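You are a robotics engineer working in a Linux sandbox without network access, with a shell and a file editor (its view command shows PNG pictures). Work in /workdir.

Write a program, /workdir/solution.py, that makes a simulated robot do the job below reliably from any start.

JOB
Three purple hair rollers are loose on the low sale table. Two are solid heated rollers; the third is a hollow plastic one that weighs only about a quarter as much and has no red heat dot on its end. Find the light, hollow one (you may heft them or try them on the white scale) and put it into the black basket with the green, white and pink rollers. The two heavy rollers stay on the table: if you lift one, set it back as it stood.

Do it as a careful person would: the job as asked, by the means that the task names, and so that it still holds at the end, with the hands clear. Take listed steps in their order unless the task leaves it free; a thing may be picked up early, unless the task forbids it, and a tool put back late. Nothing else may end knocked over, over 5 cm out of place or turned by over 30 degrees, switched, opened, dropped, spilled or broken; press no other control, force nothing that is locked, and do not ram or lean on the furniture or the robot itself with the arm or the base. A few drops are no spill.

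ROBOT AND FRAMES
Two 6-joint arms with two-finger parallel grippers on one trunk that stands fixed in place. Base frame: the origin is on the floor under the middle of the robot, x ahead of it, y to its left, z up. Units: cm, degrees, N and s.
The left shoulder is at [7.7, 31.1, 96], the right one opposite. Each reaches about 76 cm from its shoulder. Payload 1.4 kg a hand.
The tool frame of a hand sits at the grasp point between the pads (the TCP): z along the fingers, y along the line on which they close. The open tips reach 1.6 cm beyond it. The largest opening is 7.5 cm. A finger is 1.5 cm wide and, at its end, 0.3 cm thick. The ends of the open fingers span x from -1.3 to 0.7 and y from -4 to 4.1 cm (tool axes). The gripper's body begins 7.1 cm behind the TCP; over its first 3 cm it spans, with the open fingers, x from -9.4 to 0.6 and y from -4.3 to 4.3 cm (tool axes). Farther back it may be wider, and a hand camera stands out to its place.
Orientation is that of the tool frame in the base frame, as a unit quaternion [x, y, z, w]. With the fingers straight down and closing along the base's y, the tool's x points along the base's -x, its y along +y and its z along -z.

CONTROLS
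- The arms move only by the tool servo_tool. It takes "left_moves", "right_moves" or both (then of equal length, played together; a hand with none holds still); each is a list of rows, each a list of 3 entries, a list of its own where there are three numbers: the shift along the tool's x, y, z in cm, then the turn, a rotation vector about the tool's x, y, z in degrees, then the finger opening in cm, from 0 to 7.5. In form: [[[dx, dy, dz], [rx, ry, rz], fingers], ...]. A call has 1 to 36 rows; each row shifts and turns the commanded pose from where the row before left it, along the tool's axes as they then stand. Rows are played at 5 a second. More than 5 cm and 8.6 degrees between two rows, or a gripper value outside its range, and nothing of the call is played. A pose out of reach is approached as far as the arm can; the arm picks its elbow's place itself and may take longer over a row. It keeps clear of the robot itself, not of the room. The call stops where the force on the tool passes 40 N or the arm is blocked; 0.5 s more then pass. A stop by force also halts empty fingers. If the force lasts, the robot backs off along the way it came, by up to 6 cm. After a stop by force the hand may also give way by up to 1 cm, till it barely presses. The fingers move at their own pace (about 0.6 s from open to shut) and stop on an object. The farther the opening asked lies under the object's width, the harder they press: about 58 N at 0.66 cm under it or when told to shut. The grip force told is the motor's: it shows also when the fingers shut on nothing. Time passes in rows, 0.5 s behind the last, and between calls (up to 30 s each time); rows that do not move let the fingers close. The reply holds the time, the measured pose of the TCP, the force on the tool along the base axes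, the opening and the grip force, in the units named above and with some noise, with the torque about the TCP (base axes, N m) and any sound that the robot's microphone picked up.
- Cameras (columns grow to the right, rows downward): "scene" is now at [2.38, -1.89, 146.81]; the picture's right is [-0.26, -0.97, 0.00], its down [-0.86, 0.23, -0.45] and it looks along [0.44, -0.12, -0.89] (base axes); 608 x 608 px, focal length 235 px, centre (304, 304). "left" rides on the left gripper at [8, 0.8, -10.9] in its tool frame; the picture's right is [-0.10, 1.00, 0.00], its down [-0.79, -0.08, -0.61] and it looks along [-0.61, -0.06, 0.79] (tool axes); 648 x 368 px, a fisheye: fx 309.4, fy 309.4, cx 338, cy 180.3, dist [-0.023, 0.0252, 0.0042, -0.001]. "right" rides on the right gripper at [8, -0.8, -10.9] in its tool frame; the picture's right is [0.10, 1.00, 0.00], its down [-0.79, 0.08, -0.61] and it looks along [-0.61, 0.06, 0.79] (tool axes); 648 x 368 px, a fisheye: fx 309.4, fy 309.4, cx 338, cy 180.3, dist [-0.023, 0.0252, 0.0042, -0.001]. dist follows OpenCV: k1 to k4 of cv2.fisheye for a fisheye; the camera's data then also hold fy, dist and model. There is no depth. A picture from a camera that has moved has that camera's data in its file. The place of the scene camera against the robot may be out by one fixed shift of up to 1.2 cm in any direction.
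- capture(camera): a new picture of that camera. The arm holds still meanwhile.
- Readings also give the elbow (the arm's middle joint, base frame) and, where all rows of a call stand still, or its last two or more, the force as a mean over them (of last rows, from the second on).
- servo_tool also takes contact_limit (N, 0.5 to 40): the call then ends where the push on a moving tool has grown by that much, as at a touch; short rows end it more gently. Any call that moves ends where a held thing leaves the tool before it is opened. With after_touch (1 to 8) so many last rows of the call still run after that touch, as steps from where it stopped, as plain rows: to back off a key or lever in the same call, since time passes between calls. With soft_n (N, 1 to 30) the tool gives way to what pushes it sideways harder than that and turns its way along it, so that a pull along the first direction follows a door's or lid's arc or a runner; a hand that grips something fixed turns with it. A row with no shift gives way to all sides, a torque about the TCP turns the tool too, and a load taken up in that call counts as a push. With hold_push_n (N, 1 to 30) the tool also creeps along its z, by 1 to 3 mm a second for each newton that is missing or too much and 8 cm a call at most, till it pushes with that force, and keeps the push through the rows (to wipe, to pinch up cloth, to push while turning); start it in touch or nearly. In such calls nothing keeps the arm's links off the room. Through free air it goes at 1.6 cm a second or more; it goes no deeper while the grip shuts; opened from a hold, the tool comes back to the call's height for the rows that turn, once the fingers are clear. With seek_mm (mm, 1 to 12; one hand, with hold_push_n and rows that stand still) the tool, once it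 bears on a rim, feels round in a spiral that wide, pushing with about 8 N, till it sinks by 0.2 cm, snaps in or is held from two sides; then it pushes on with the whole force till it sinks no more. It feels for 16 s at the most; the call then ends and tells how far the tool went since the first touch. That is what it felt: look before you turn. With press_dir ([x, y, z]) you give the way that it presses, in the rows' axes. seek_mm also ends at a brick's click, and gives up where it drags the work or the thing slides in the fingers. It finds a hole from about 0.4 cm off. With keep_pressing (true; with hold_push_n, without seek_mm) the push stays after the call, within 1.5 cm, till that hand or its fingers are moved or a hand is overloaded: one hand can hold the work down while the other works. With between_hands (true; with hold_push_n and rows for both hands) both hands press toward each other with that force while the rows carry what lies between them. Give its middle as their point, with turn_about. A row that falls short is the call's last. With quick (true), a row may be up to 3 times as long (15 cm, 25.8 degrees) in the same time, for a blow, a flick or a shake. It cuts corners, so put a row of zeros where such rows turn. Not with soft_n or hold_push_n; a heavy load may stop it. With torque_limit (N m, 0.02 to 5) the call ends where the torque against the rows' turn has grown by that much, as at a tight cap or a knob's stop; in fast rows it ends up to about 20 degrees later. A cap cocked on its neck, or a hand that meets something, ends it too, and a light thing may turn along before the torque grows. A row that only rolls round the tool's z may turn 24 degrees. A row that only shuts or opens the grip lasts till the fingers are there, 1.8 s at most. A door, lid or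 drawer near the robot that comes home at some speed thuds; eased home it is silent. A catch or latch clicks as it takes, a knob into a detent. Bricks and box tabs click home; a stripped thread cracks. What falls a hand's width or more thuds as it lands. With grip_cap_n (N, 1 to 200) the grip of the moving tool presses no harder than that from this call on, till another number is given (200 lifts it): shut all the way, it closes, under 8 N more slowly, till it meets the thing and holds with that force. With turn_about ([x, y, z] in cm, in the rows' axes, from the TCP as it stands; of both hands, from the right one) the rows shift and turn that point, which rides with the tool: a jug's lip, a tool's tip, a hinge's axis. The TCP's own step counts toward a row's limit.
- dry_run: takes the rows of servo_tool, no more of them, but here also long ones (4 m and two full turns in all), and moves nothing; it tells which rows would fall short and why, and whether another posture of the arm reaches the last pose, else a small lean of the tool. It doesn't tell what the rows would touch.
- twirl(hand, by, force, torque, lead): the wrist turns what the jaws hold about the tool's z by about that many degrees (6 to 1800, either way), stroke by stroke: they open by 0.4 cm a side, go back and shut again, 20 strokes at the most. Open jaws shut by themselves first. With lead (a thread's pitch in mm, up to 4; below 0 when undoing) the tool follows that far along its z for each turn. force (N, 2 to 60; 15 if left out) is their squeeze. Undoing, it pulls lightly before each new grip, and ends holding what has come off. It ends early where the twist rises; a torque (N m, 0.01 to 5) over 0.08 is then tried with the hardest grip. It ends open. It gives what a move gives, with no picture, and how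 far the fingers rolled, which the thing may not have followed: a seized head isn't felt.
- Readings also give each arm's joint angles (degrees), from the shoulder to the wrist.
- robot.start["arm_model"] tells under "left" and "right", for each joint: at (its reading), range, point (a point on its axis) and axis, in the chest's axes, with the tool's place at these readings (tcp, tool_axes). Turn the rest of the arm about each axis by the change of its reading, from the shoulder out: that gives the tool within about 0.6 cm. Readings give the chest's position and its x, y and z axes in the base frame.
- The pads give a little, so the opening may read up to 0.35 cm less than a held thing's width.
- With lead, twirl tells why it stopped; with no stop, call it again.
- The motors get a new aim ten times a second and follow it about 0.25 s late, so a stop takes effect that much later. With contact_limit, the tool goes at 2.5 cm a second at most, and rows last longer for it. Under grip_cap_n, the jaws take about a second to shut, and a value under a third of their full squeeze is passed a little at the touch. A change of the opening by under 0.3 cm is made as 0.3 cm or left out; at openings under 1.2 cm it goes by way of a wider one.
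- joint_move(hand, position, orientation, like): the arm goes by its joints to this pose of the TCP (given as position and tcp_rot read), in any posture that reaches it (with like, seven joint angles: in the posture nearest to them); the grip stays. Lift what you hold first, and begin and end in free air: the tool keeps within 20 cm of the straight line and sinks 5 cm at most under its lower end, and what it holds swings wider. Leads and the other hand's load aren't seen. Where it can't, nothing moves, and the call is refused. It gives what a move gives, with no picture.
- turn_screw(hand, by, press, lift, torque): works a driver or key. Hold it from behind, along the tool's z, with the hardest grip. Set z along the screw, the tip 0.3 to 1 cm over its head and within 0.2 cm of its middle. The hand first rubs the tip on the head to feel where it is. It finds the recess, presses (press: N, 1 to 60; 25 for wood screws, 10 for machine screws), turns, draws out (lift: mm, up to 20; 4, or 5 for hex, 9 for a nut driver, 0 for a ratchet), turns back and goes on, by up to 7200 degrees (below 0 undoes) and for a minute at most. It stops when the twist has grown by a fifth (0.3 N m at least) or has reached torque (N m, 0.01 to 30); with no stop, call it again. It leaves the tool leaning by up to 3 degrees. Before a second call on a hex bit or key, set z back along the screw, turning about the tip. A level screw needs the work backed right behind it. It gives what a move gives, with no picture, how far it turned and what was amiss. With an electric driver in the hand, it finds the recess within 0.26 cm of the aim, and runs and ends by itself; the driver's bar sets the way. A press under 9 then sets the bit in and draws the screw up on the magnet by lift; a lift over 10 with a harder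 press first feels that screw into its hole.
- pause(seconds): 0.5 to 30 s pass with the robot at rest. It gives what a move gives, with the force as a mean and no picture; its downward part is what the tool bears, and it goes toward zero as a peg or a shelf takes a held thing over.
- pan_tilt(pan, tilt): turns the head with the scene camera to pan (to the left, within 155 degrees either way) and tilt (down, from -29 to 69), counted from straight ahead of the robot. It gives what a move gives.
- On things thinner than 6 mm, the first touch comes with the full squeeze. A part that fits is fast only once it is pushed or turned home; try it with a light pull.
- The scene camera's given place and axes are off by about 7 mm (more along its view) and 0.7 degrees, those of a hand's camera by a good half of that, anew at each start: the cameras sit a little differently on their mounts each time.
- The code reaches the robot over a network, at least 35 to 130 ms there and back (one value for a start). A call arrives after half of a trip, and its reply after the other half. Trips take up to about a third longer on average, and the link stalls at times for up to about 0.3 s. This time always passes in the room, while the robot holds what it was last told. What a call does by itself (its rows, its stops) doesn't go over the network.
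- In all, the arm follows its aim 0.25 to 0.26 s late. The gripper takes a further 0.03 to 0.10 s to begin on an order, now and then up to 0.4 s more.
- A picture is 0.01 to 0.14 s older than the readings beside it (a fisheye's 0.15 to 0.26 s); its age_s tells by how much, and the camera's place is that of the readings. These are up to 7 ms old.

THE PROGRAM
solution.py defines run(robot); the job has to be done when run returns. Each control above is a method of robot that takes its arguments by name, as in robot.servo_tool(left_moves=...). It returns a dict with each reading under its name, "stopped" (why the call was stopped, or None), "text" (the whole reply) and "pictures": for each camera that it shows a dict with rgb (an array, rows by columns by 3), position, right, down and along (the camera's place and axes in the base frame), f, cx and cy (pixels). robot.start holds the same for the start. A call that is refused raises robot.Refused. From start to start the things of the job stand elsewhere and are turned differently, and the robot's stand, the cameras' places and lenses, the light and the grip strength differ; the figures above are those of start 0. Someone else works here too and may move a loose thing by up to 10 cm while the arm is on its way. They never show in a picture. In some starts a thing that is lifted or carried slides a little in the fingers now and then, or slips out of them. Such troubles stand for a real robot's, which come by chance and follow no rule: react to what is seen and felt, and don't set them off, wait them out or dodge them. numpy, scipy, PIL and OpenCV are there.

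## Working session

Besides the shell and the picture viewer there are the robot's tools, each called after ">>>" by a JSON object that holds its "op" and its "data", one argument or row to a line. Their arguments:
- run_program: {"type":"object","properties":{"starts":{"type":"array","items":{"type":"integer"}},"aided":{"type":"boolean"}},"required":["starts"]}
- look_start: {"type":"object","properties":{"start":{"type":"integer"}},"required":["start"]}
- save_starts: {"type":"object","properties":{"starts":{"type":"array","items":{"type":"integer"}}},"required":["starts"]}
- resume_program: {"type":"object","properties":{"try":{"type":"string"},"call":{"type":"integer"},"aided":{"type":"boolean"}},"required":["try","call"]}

Start 0 reads:
time_s: 0.0
left_position: [26.04, 46.51, 98.94]
left_tcp_rot: [-0.002, 1.0, 0.005, -0.003]
left_ft_force: [0.1, 0.0, 0.4]
left_torque: [0.02, -0.01, -0.01]
left_opening: 7.5
left_gripper_force: 0.2
left_joint angles: [-33.7, 4.9, 0.0, 97.4, 77.6, 90.6, -33.5]
left_elbow: [9.48, 32.4, 122.3]
right_position: [29.91, -14.69, 99.14]
right_tcp_rot: [0.0, 1.0, 0.005, 0.001]
right_ft_force: [-0.2, -0.2, -0.4]
right_torque: [-0.01, 0.0, -0.01]
right_opening: 7.5
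right_gripper_force: 0.1
right_joint angles: [28.2, 10.6, 0.0, 90.4, 78.6, 89.5, 28.2]
right_elbow: [12.0, -26.81, 122.0]
chest position: [-0.0, -0.0, 95.99]
chest axes: [[1.0, -0.0001, 0.0], [0.0001, 1.0, 0.0], [0.0, 0.0, 1.0]]
head pan, tilt: [-15.1, 63.0]
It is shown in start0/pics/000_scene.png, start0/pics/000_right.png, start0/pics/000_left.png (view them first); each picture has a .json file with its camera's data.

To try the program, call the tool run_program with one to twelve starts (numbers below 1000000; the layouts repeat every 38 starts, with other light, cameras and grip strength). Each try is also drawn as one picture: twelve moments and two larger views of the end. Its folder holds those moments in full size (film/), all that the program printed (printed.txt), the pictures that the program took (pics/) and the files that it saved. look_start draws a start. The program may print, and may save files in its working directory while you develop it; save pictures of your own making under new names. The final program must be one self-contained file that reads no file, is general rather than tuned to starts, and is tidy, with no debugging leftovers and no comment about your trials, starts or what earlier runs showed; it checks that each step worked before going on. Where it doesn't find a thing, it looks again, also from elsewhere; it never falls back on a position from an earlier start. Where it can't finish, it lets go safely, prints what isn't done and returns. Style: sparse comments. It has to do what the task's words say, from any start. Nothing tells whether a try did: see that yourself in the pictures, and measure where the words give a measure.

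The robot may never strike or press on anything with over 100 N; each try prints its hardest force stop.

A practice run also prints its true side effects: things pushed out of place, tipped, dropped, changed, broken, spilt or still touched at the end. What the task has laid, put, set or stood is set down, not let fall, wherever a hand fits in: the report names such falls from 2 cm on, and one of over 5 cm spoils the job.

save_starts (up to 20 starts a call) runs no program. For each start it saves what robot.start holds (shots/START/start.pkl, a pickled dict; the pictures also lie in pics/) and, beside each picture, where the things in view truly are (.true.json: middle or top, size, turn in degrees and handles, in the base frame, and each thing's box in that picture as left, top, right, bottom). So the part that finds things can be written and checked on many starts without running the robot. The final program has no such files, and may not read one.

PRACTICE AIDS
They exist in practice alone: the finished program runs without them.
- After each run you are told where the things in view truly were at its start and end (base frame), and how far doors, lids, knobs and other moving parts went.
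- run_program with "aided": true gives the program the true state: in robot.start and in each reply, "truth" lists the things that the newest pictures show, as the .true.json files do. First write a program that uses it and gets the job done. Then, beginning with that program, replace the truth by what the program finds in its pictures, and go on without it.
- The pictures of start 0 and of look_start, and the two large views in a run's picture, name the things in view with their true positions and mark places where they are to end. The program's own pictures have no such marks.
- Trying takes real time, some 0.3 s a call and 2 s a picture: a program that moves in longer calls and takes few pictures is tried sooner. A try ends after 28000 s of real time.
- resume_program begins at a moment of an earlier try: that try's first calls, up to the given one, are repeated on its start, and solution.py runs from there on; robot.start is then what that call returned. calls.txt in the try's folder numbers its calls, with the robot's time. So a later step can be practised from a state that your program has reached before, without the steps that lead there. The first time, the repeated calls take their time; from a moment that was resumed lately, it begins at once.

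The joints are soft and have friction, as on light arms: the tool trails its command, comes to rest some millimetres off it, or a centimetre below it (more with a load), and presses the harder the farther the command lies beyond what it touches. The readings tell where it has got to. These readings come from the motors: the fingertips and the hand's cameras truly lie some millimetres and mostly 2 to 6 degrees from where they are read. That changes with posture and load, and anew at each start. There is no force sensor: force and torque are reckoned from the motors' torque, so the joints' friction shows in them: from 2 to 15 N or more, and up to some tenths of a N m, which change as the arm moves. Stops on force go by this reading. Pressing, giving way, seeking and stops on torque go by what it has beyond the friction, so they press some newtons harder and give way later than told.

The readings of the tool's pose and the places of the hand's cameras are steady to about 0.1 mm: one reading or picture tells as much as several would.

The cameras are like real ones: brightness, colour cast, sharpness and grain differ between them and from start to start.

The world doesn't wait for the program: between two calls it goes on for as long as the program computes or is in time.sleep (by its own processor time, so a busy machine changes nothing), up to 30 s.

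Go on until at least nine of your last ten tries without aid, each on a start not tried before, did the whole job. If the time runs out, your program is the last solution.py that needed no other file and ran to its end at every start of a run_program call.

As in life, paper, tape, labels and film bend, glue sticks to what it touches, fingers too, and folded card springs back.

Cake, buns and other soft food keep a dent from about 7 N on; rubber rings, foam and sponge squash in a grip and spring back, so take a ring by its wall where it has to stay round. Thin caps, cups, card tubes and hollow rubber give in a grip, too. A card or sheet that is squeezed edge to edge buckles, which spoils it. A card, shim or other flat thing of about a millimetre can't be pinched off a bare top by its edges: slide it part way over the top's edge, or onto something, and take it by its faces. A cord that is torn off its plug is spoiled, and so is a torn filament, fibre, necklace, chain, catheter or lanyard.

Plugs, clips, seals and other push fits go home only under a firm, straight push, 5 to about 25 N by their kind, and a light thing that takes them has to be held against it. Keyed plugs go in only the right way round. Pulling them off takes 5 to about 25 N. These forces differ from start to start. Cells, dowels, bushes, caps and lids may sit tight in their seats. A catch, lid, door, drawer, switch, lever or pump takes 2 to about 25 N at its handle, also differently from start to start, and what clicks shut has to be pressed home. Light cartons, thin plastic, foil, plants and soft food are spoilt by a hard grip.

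```bash
cd /workdir; ls -laR . | head -50; for f in start0/pics/*.json; do echo $f; cat $f; echo; done; nproc; python3 -V
```

```text
.:
total 16
drwxr-xr-x  4 agent agent 4096 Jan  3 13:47 .
drwxr-xr-x 22 root  root  4096 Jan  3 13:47 ..
drwxr-xr-x  2 agent agent 4096 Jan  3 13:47 pics
drwxr-xr-x  3 agent agent 4096 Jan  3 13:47 start0

./pics:
total 8
drwxr-xr-x 2 agent agent 4096 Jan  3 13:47 .
drwxr-xr-x 4 agent agent 4096 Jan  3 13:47 ..

./start0:
total 12
drwxr-xr-x 3 agent agent 4096 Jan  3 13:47 .
drwxr-xr-x 4 agent agent 4096 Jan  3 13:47 ..
drwxr-xr-x 2 agent agent 4096 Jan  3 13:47 pics

./start0/pics:
total 1416
drwxr-xr-x 2 agent agent   4096 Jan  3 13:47 .
drwxr-xr-x 3 agent agent   4096 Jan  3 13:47 ..
-rw-r--r-- 1 agent agent    271 Jan  1  1970 000_left.json
-rw-r--r-- 1 agent agent 406093 Jan  1  1970 000_left.png
-rw-r--r-- 1 agent agent    267 Jan  1  1970 000_right.json
-rw-r--r-- 1 agent agent 382955 Jan  1  1970 000_right.png
-rw-r--r-- 1 agent agent    195 Jan  1  1970 000_scene.json
-rw-r--r-- 1 agent agent 633317 Jan  1  1970 000_scene.png
start0/pics/000_left.json
{"position": [18.07, 47.05, 110.04], "right": [0.0951, 0.9955, 0.0088], "down": [0.7901, -0.0809, 0.6076], "along": [0.6056, -0.0508, -0.7942], "f": 309.4, "cx": 338.0, "cy": 180.3, "fy": 309.4, "dist": [-0.023, 0.0252, 0.0042, -0.001], "model": "fisheye", "age_s": 0.18}
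start0/pics/000_right.json
{"position": [21.76, -15.52, 110.1], "right": [-0.0962, 0.9953, 0.0096], "down": [0.786, 0.07, 0.6142], "along": [0.6108, 0.0665, -0.789], "f": 309.4, "cx": 338.0, "cy": 180.3, "fy": 309.4, "dist": [-0.023, 0.0252, 0.0042, -0.001], "model": "fisheye", "age_s": 0.182}
start0/pics/000_scene.json
{"position": [2.38, -1.89, 146.81], "right": [-0.2607, -0.9654, 0.0], "down": [-0.8603, 0.2323, -0.4538], "along": [0.4381, -0.1183, -0.8911], "f": 235.4, "cx": 304.0, "cy": 304.0, "age_s": 0.03}
2
Python 3.13.15
```

View /workdir/start0/pics/000_scene.png

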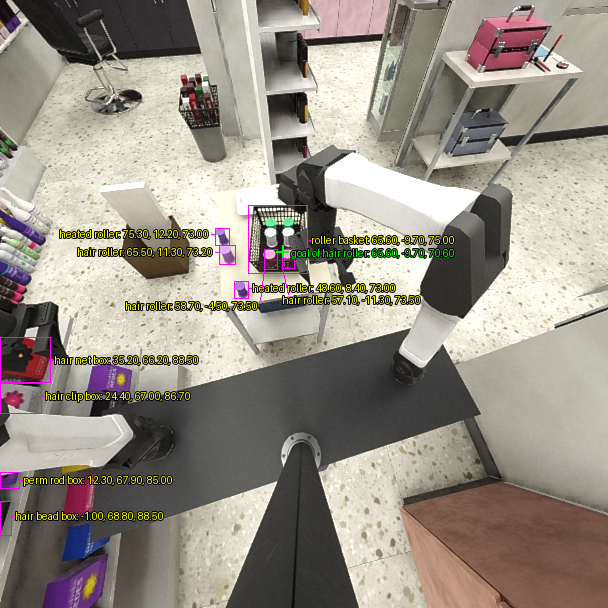

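View /workdir/start0/pics/000_right.png

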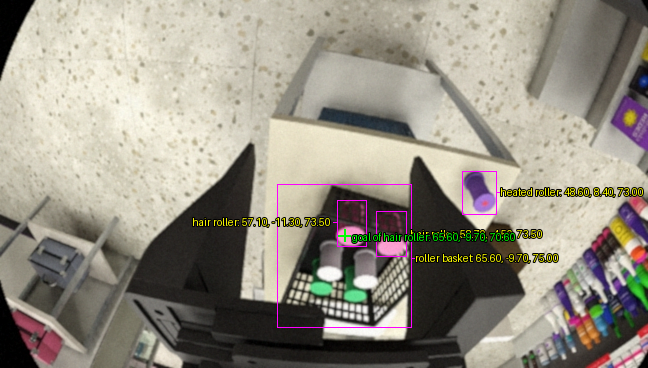

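View /workdir/start0/pics/000_left.png

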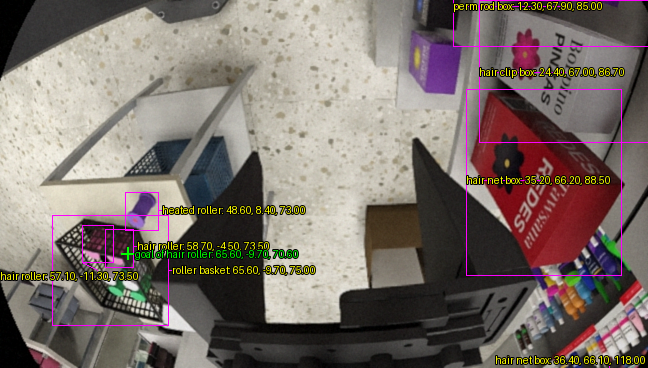

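>>> {"op": "save_starts", "data": {
  "starts": [0,1,2,3,4,5,6,7,8,9,10,11,12,13,14,15,16,17,18,19]
}}

```text
shots/0: start.pkl, pics/000_scene.true.json, pics/000_right.true.json, pics/000_left.true.json
shots/1: start.pkl, pics/000_scene.true.json, pics/000_right.true.json, pics/000_left.true.json
shots/2: start.pkl, pics/000_scene.true.json, pics/000_right.true.json, pics/000_left.true.json
shots/3: start.pkl, pics/000_scene.true.json, pics/000_right.true.json, pics/000_left.true.json
shots/4: start.pkl, pics/000_scene.true.json, pics/000_right.true.json, pics/000_left.true.json
shots/5: start.pkl, pics/000_scene.true.json, pics/000_right.true.json, pics/000_left.true.json
shots/6: start.pkl, pics/000_scene.true.json, pics/000_right.true.json, pics/000_left.true.json
shots/7: start.pkl, pics/000_scene.true.json, pics/000_right.true.json, pics/000_left.true.json
shots/8: start.pkl, pics/000_scene.true.json, pics/000_right.true.json, pics/000_left.true.json
shots/9: start.pkl, pics/000_scene.true.json, pics/000_right.true.json, pics/000_left.true.json
shots/10: start.pkl, pics/000_scene.true.json, pics/000_right.true.json, pics/000_left.true.json
shots/11: start.pkl, pics/000_scene.true.json, pics/000_right.true.json, pics/000_left.true.json
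shots/12: start.pkl, pics/000_scene.true.json, pics/000_right.true.json, pics/000_left.true.json
shots/13: start.pkl, pics/000_scene.true.json, pics/000_right.true.json, pics/000_left.true.json
shots/14: start.pkl, pics/000_scene.true.json, pics/000_right.true.json, pics/000_left.true.json
shots/15: start.pkl, pics/000_scene.true.json, pics/000_right.true.json, pics/000_left.true.json
shots/16: start.pkl, pics/000_scene.true.json, pics/000_right.true.json, pics/000_left.true.json
shots/17: start.pkl, pics/000_scene.true.json, pics/000_right.true.json, pics/000_left.true.json
shots/18: start.pkl, pics/000_scene.true.json, pics/000_right.true.json, pics/000_left.true.json
shots/19: start.pkl, pics/000_scene.true.json, pics/000_right.true.json, pics/000_left.true.json
```

```bash
cd /workdir; ls -R shots/0; cat shots/0/pics/000_scene.true.json; python3 -c "
import pickle
s=pickle.load(open('shots/0/start.pkl','rb'))
for k,v in s.items():
    if k=='pictures':
        for c,p in v.items(): print(c,{a:(b if a!='rgb' else b.shape) for a,b in p.items()})
    else: print(k,repr(v))
"
```

```text
shots/0:
pics
start.pkl

shots/0/pics:
000_left.json
000_left.png
000_left.true.json
000_right.json
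000_right.png
000_right.true.json
000_scene.json
000_scene.png
000_scene.true.json
{"time_s": 0.0, "things": [{"name": "hair roller", "centre": [65.5, 11.3, 73.2], "size": [4.4, 4.2, 6.4], "yaw": 3.0, "tilt": 0, "foot_top_z": [70.0, 76.4], "box": [219, 245, 235, 264]}, {"name": "roller basket", "centre": [65.6, -9.7, 75.0], "size": [27.3, 20.3, 10.0], "yaw": 167.0, "tilt": 0, "foot_top_z": [70.0, 80.0], "box": [248, 205, 307, 273]}, {"name": "heated roller", "centre": [48.6, 8.4, 73.0], "size": [3.8, 3.8, 6.0], "yaw": 77.0, "tilt": 0, "foot_top_z": [70.0, 76.0], "box": [234, 281, 248, 298]}, {"name": "heated roller", "centre": [75.3, 12.2, 73.0], "size": [3.8, 3.8, 6.0], "yaw": 53.0, "tilt": 0, "foot_top_z": [70.0, 76.0], "box": [215, 228, 229, 245]}, {"name": "hair clip box", "centre": [24.4, 67.0, 86.7], "size": [7.5, 6.0, 13.5], "yaw": -4.0, "tilt": 0, "foot_top_z": [80.0, 93.5], "box": [0, 383, 41, 413]}, {"name": "hair net box", "centre": [35.2, 66.2, 88.5], "size": [9.5, 6.0, 17.0], "yaw": -7.0, "tilt": 0, "foot_top_z": [80.0, 97.0], "box": [0, 337, 50, 382]}, {"name": "perm rod box", "centre": [12.3, 67.9, 85.0], "size": [11.5, 6.0, 10.0], "yaw": -2.0, "tilt": 0, "foot_top_z": [80.0, 90.0], "box": [0, 472, 19, 488]}, {"name": "hair net box", "centre": [36.4, 66.1, 118.0], "size": [9.5, 6.0, 10.0], "yaw": -4.0, "tilt": 0, "foot_top_z": [113.0, 123.0]}, {"name": "hair bead box", "centre": [-1.0, 68.8, 88.5], "size": [9.5, 6.0, 17.0], "yaw": -6.0, "tilt": 0, "foot_top_z": [80.0, 97.0], "box": [0, 501, 11, 535]}, {"name": "hair roller", "centre": [57.1, -11.3, 73.5], "size": [4.4, 4.2, 6.4], "yaw": 167.0, "tilt": 0, "foot_top_z": [70.3, 76.7], "box": [282, 249, 294, 268]}, {"name": "hair roller", "centre": [58.7, -4.5, 73.5], "size": [4.4, 4.2, 6.4], "yaw": 167.0, "tilt":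 0, "foot_top_z": [70.3, 76.7], "box": [264, 249, 277, 269]}]}stopped None
text 'time_s: 0.0\nleft_position: [26.04, 46.51, 98.94]\nleft_tcp_rot: [-0.002, 1.0, 0.005, -0.003]\nleft_ft_force: [0.1, 0.0, 0.4]\nleft_torque: [0.02, -0.01, -0.01]\nleft_opening: 7.5\nleft_gripper_force: 0.2\nleft_joint angles: [-33.7, 4.9, 0.0, 97.4, 77.6, 90.6, -33.5]\nleft_elbow: [9.48, 32.4, 122.3]\nright_position: [29.91, -14.69, 99.14]\nright_tcp_rot: [0.0, 1.0, 0.005, 0.001]\nright_ft_force: [-0.2, -0.2, -0.4]\nright_torque: [-0.01, 0.0, -0.01]\nright_opening: 7.5\nright_gripper_force: 0.1\nright_joint angles: [28.2, 10.6, 0.0, 90.4, 78.6, 89.5, 28.2]\nright_elbow: [12.0, -26.81, 122.0]\nchest position: [-0.0, -0.0, 95.99]\nchest axes: [[1.0, -0.0001, 0.0], [0.0001, 1.0, 0.0], [0.0, 0.0, 1.0]]\nhead pan, tilt: [-15.1, 63.0]'
time_s 0.0
left_position [26.04, 46.51, 98.94]
left_tcp_rot [-0.002, 1.0, 0.005, -0.003]
left_ft_force [0.1, 0.0, 0.4]
left_torque [0.02, -0.01, -0.01]
left_opening 7.5
left_gripper_force 0.2
left_joint angles [-33.7, 4.9, 0.0, 97.4, 77.6, 90.6, -33.5]
left_elbow [9.48, 32.4, 122.3]
right_position [29.91, -14.69, 99.14]
right_tcp_rot [0.0, 1.0, 0.005, 0.001]
right_ft_force [-0.2, -0.2, -0.4]
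right_torque [-0.01, 0.0, -0.01]
right_opening 7.5
right_gripper_force 0.1
right_joint angles [28.2, 10.6, 0.0, 90.4, 78.6, 89.5, 28.2]
right_elbow [12.0, -26.81, 122.0]
chest position [-0.0, -0.0, 95.99]
chest axes [[1.0, -0.0001, 0.0], [0.0001, 1.0, 0.0], [0.0, 0.0, 1.0]]
head pan, tilt [-15.1, 63.0]
scene {'position': array([  2.38,  -1.89, 146.81]), 'right': array([-0.2607, -0.9654,  0.    ]), 'down': array([-0.8603,  0.2323, -0.4538]), 'along': array([ 0.4381, -0.1183, -0.8911]), 'f': 235.4, 'cx': 304.0, 'cy': 304.0, 'age_s': 0.03, 'rgb': (608, 608, 3)}
right {'position': array([ 21.76, -15.52, 110.1 ]), 'right': array([-0.0962,  0.9953,  0.0096]), 'down': array([0.786 , 0.07  , 0.6142]), 'along': array([ 0.6108,  0.0665, -0.789 ]), 'f': 309.4, 'cx': 338.0, 'cy': 180.3, 'fy': 309.4, 'dist': array([-0.023 ,  0.0252,  0.0042, -0.001 ]), 'model': 'fisheye', 'age_s': 0.182, 'rgb': (368, 648, 3)}
left {'position': array([ 18.07,  47.05, 110.04]), 'right': array([0.0951, 0.9955, 0.0088]), 'down': array([ 0.7901, -0.0809,  0.6076]), 'along': array([ 0.6056, -0.0508, -0.7942]), 'f': 309.4, 'cx': 338.0, 'cy': 180.3, 'fy': 309.4, 'dist': array([-0.023 ,  0.0252,  0.0042, -0.001 ]), 'model': 'fisheye', 'age_s': 0.18, 'rgb': (368, 648, 3)}
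arm_model {'left': {'at': [-33.74, 4.88, 0.0, 97.42, 77.61, 90.61, -33.51], 'range': [[-148.0, 173.0], [-88.0, 118.0], [0.0, 0.0], [2.0, 175.0], [-88.0, 88.0], [2.0, 178.0], [-118.0, 118.0]], 'point': [[6.0, 30.0, -4.09], [7.66, 31.11, 0.0], [7.66, 31.11, 0.0], [9.53, 32.36, 26.3], [30.5, 46.36, 26.95], [33.79, 48.56, 19.55], [30.49, 46.4, 16.02]], 'axis': [[0.0, 0.0, -1.0], [-0.5554, 0.8316, 0.0], [0.0, 0.0, 0.0], [-0.5554, 0.8316, 0.0], [-0.5554, 0.8316, 0.0], [0.8316, 0.5554, 0.0015], [0.0046, -0.0097, 0.9999]], 'slides': [False, False, False, False, False, False, False], 'tcp': [26.03, 46.51, 2.94], 'tool_axes': [[-1.0, -0.004, 0.0046], [-0.0039, 0.9999, 0.0097], [-0.0046, 0.0097, -0.9999]]}, 'right': {'at': [28.18, 10.56, 0.0, 90.42, 78.63, 89.54, 28.18], 'range': [[-148.0, 173.0], [-88.0, 118.0], [0.0, 0.0], [2.0, 175.0], [-88.0, 88.0], [2.0, 178.0], [-118.0, 118.0]], 'point': [[6.0, -30.0, -4.09], [7.76, -29.05, 0.0], [7.76, -29.05, 0.0], [12.03, -26.77, 25.95], [34.23, -14.87, 27.18], [37.76, -12.98, 19.8], [34.29, -14.81, 16.25]], 'axis': [[0.0, 0.0, 1.0], [-0.4723, 0.8814, 0.0], [0.0, 0.0, 0.0], [-0.4723, 0.8814, 0.0], [-0.4723, 0.8814, 0.0], [-0.8814, -0.4723, -0.0068], [0.0023, 0.0102, -0.9999]], 'slides': [False, False, False, False, False, False, False], 'tcp': [29.92, -14.68, 3.14], 'tool_axes': [[-1.0, 0.0, -0.0023], [0.0, 0.9999, 0.0102], [0.0023, 0.0102, -0.9999]]}}
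```

>>> {"op": "save_starts", "data": {
  "starts": [20,21,22,23,24,25,26,27,28,29,30,31,32,33,34,35,36,37]
}}

```text
shots/20: start.pkl, pics/000_scene.true.json, pics/000_right.true.json, pics/000_left.true.json
shots/21: start.pkl, pics/000_scene.true.json, pics/000_right.true.json, pics/000_left.true.json
shots/22: start.pkl, pics/000_scene.true.json, pics/000_right.true.json, pics/000_left.true.json
shots/23: start.pkl, pics/000_scene.true.json, pics/000_right.true.json, pics/000_left.true.json
shots/24: start.pkl, pics/000_scene.true.json, pics/000_right.true.json, pics/000_left.true.json
shots/25: start.pkl, pics/000_scene.true.json, pics/000_right.true.json, pics/000_left.true.json
shots/26: start.pkl, pics/000_scene.true.json, pics/000_right.true.json, pics/000_left.true.json
shots/27: start.pkl, pics/000_scene.true.json, pics/000_right.true.json, pics/000_left.true.json
shots/28: start.pkl, pics/000_scene.true.json, pics/000_right.true.json, pics/000_left.true.json
shots/29: start.pkl, pics/000_scene.true.json, pics/000_right.true.json, pics/000_left.true.json
shots/30: start.pkl, pics/000_scene.true.json, pics/000_right.true.json, pics/000_left.true.json
shots/31: start.pkl, pics/000_scene.true.json, pics/000_right.true.json, pics/000_left.true.json
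shots/32: start.pkl, pics/000_scene.true.json, pics/000_right.true.json, pics/000_left.true.json
shots/33: start.pkl, pics/000_scene.true.json, pics/000_right.true.json, pics/000_left.true.json
shots/34: start.pkl, pics/000_scene.true.json, pics/000_right.true.json, pics/000_left.true.json
shots/35: start.pkl, pics/000_scene.true.json, pics/000_right.true.json, pics/000_left.true.json
shots/36: start.pkl, pics/000_scene.true.json, pics/000_right.true.json, pics/000_left.true.json
shots/37: start.pkl, pics/000_scene.true.json, pics/000_right.true.json, pics/000_left.true.json
```

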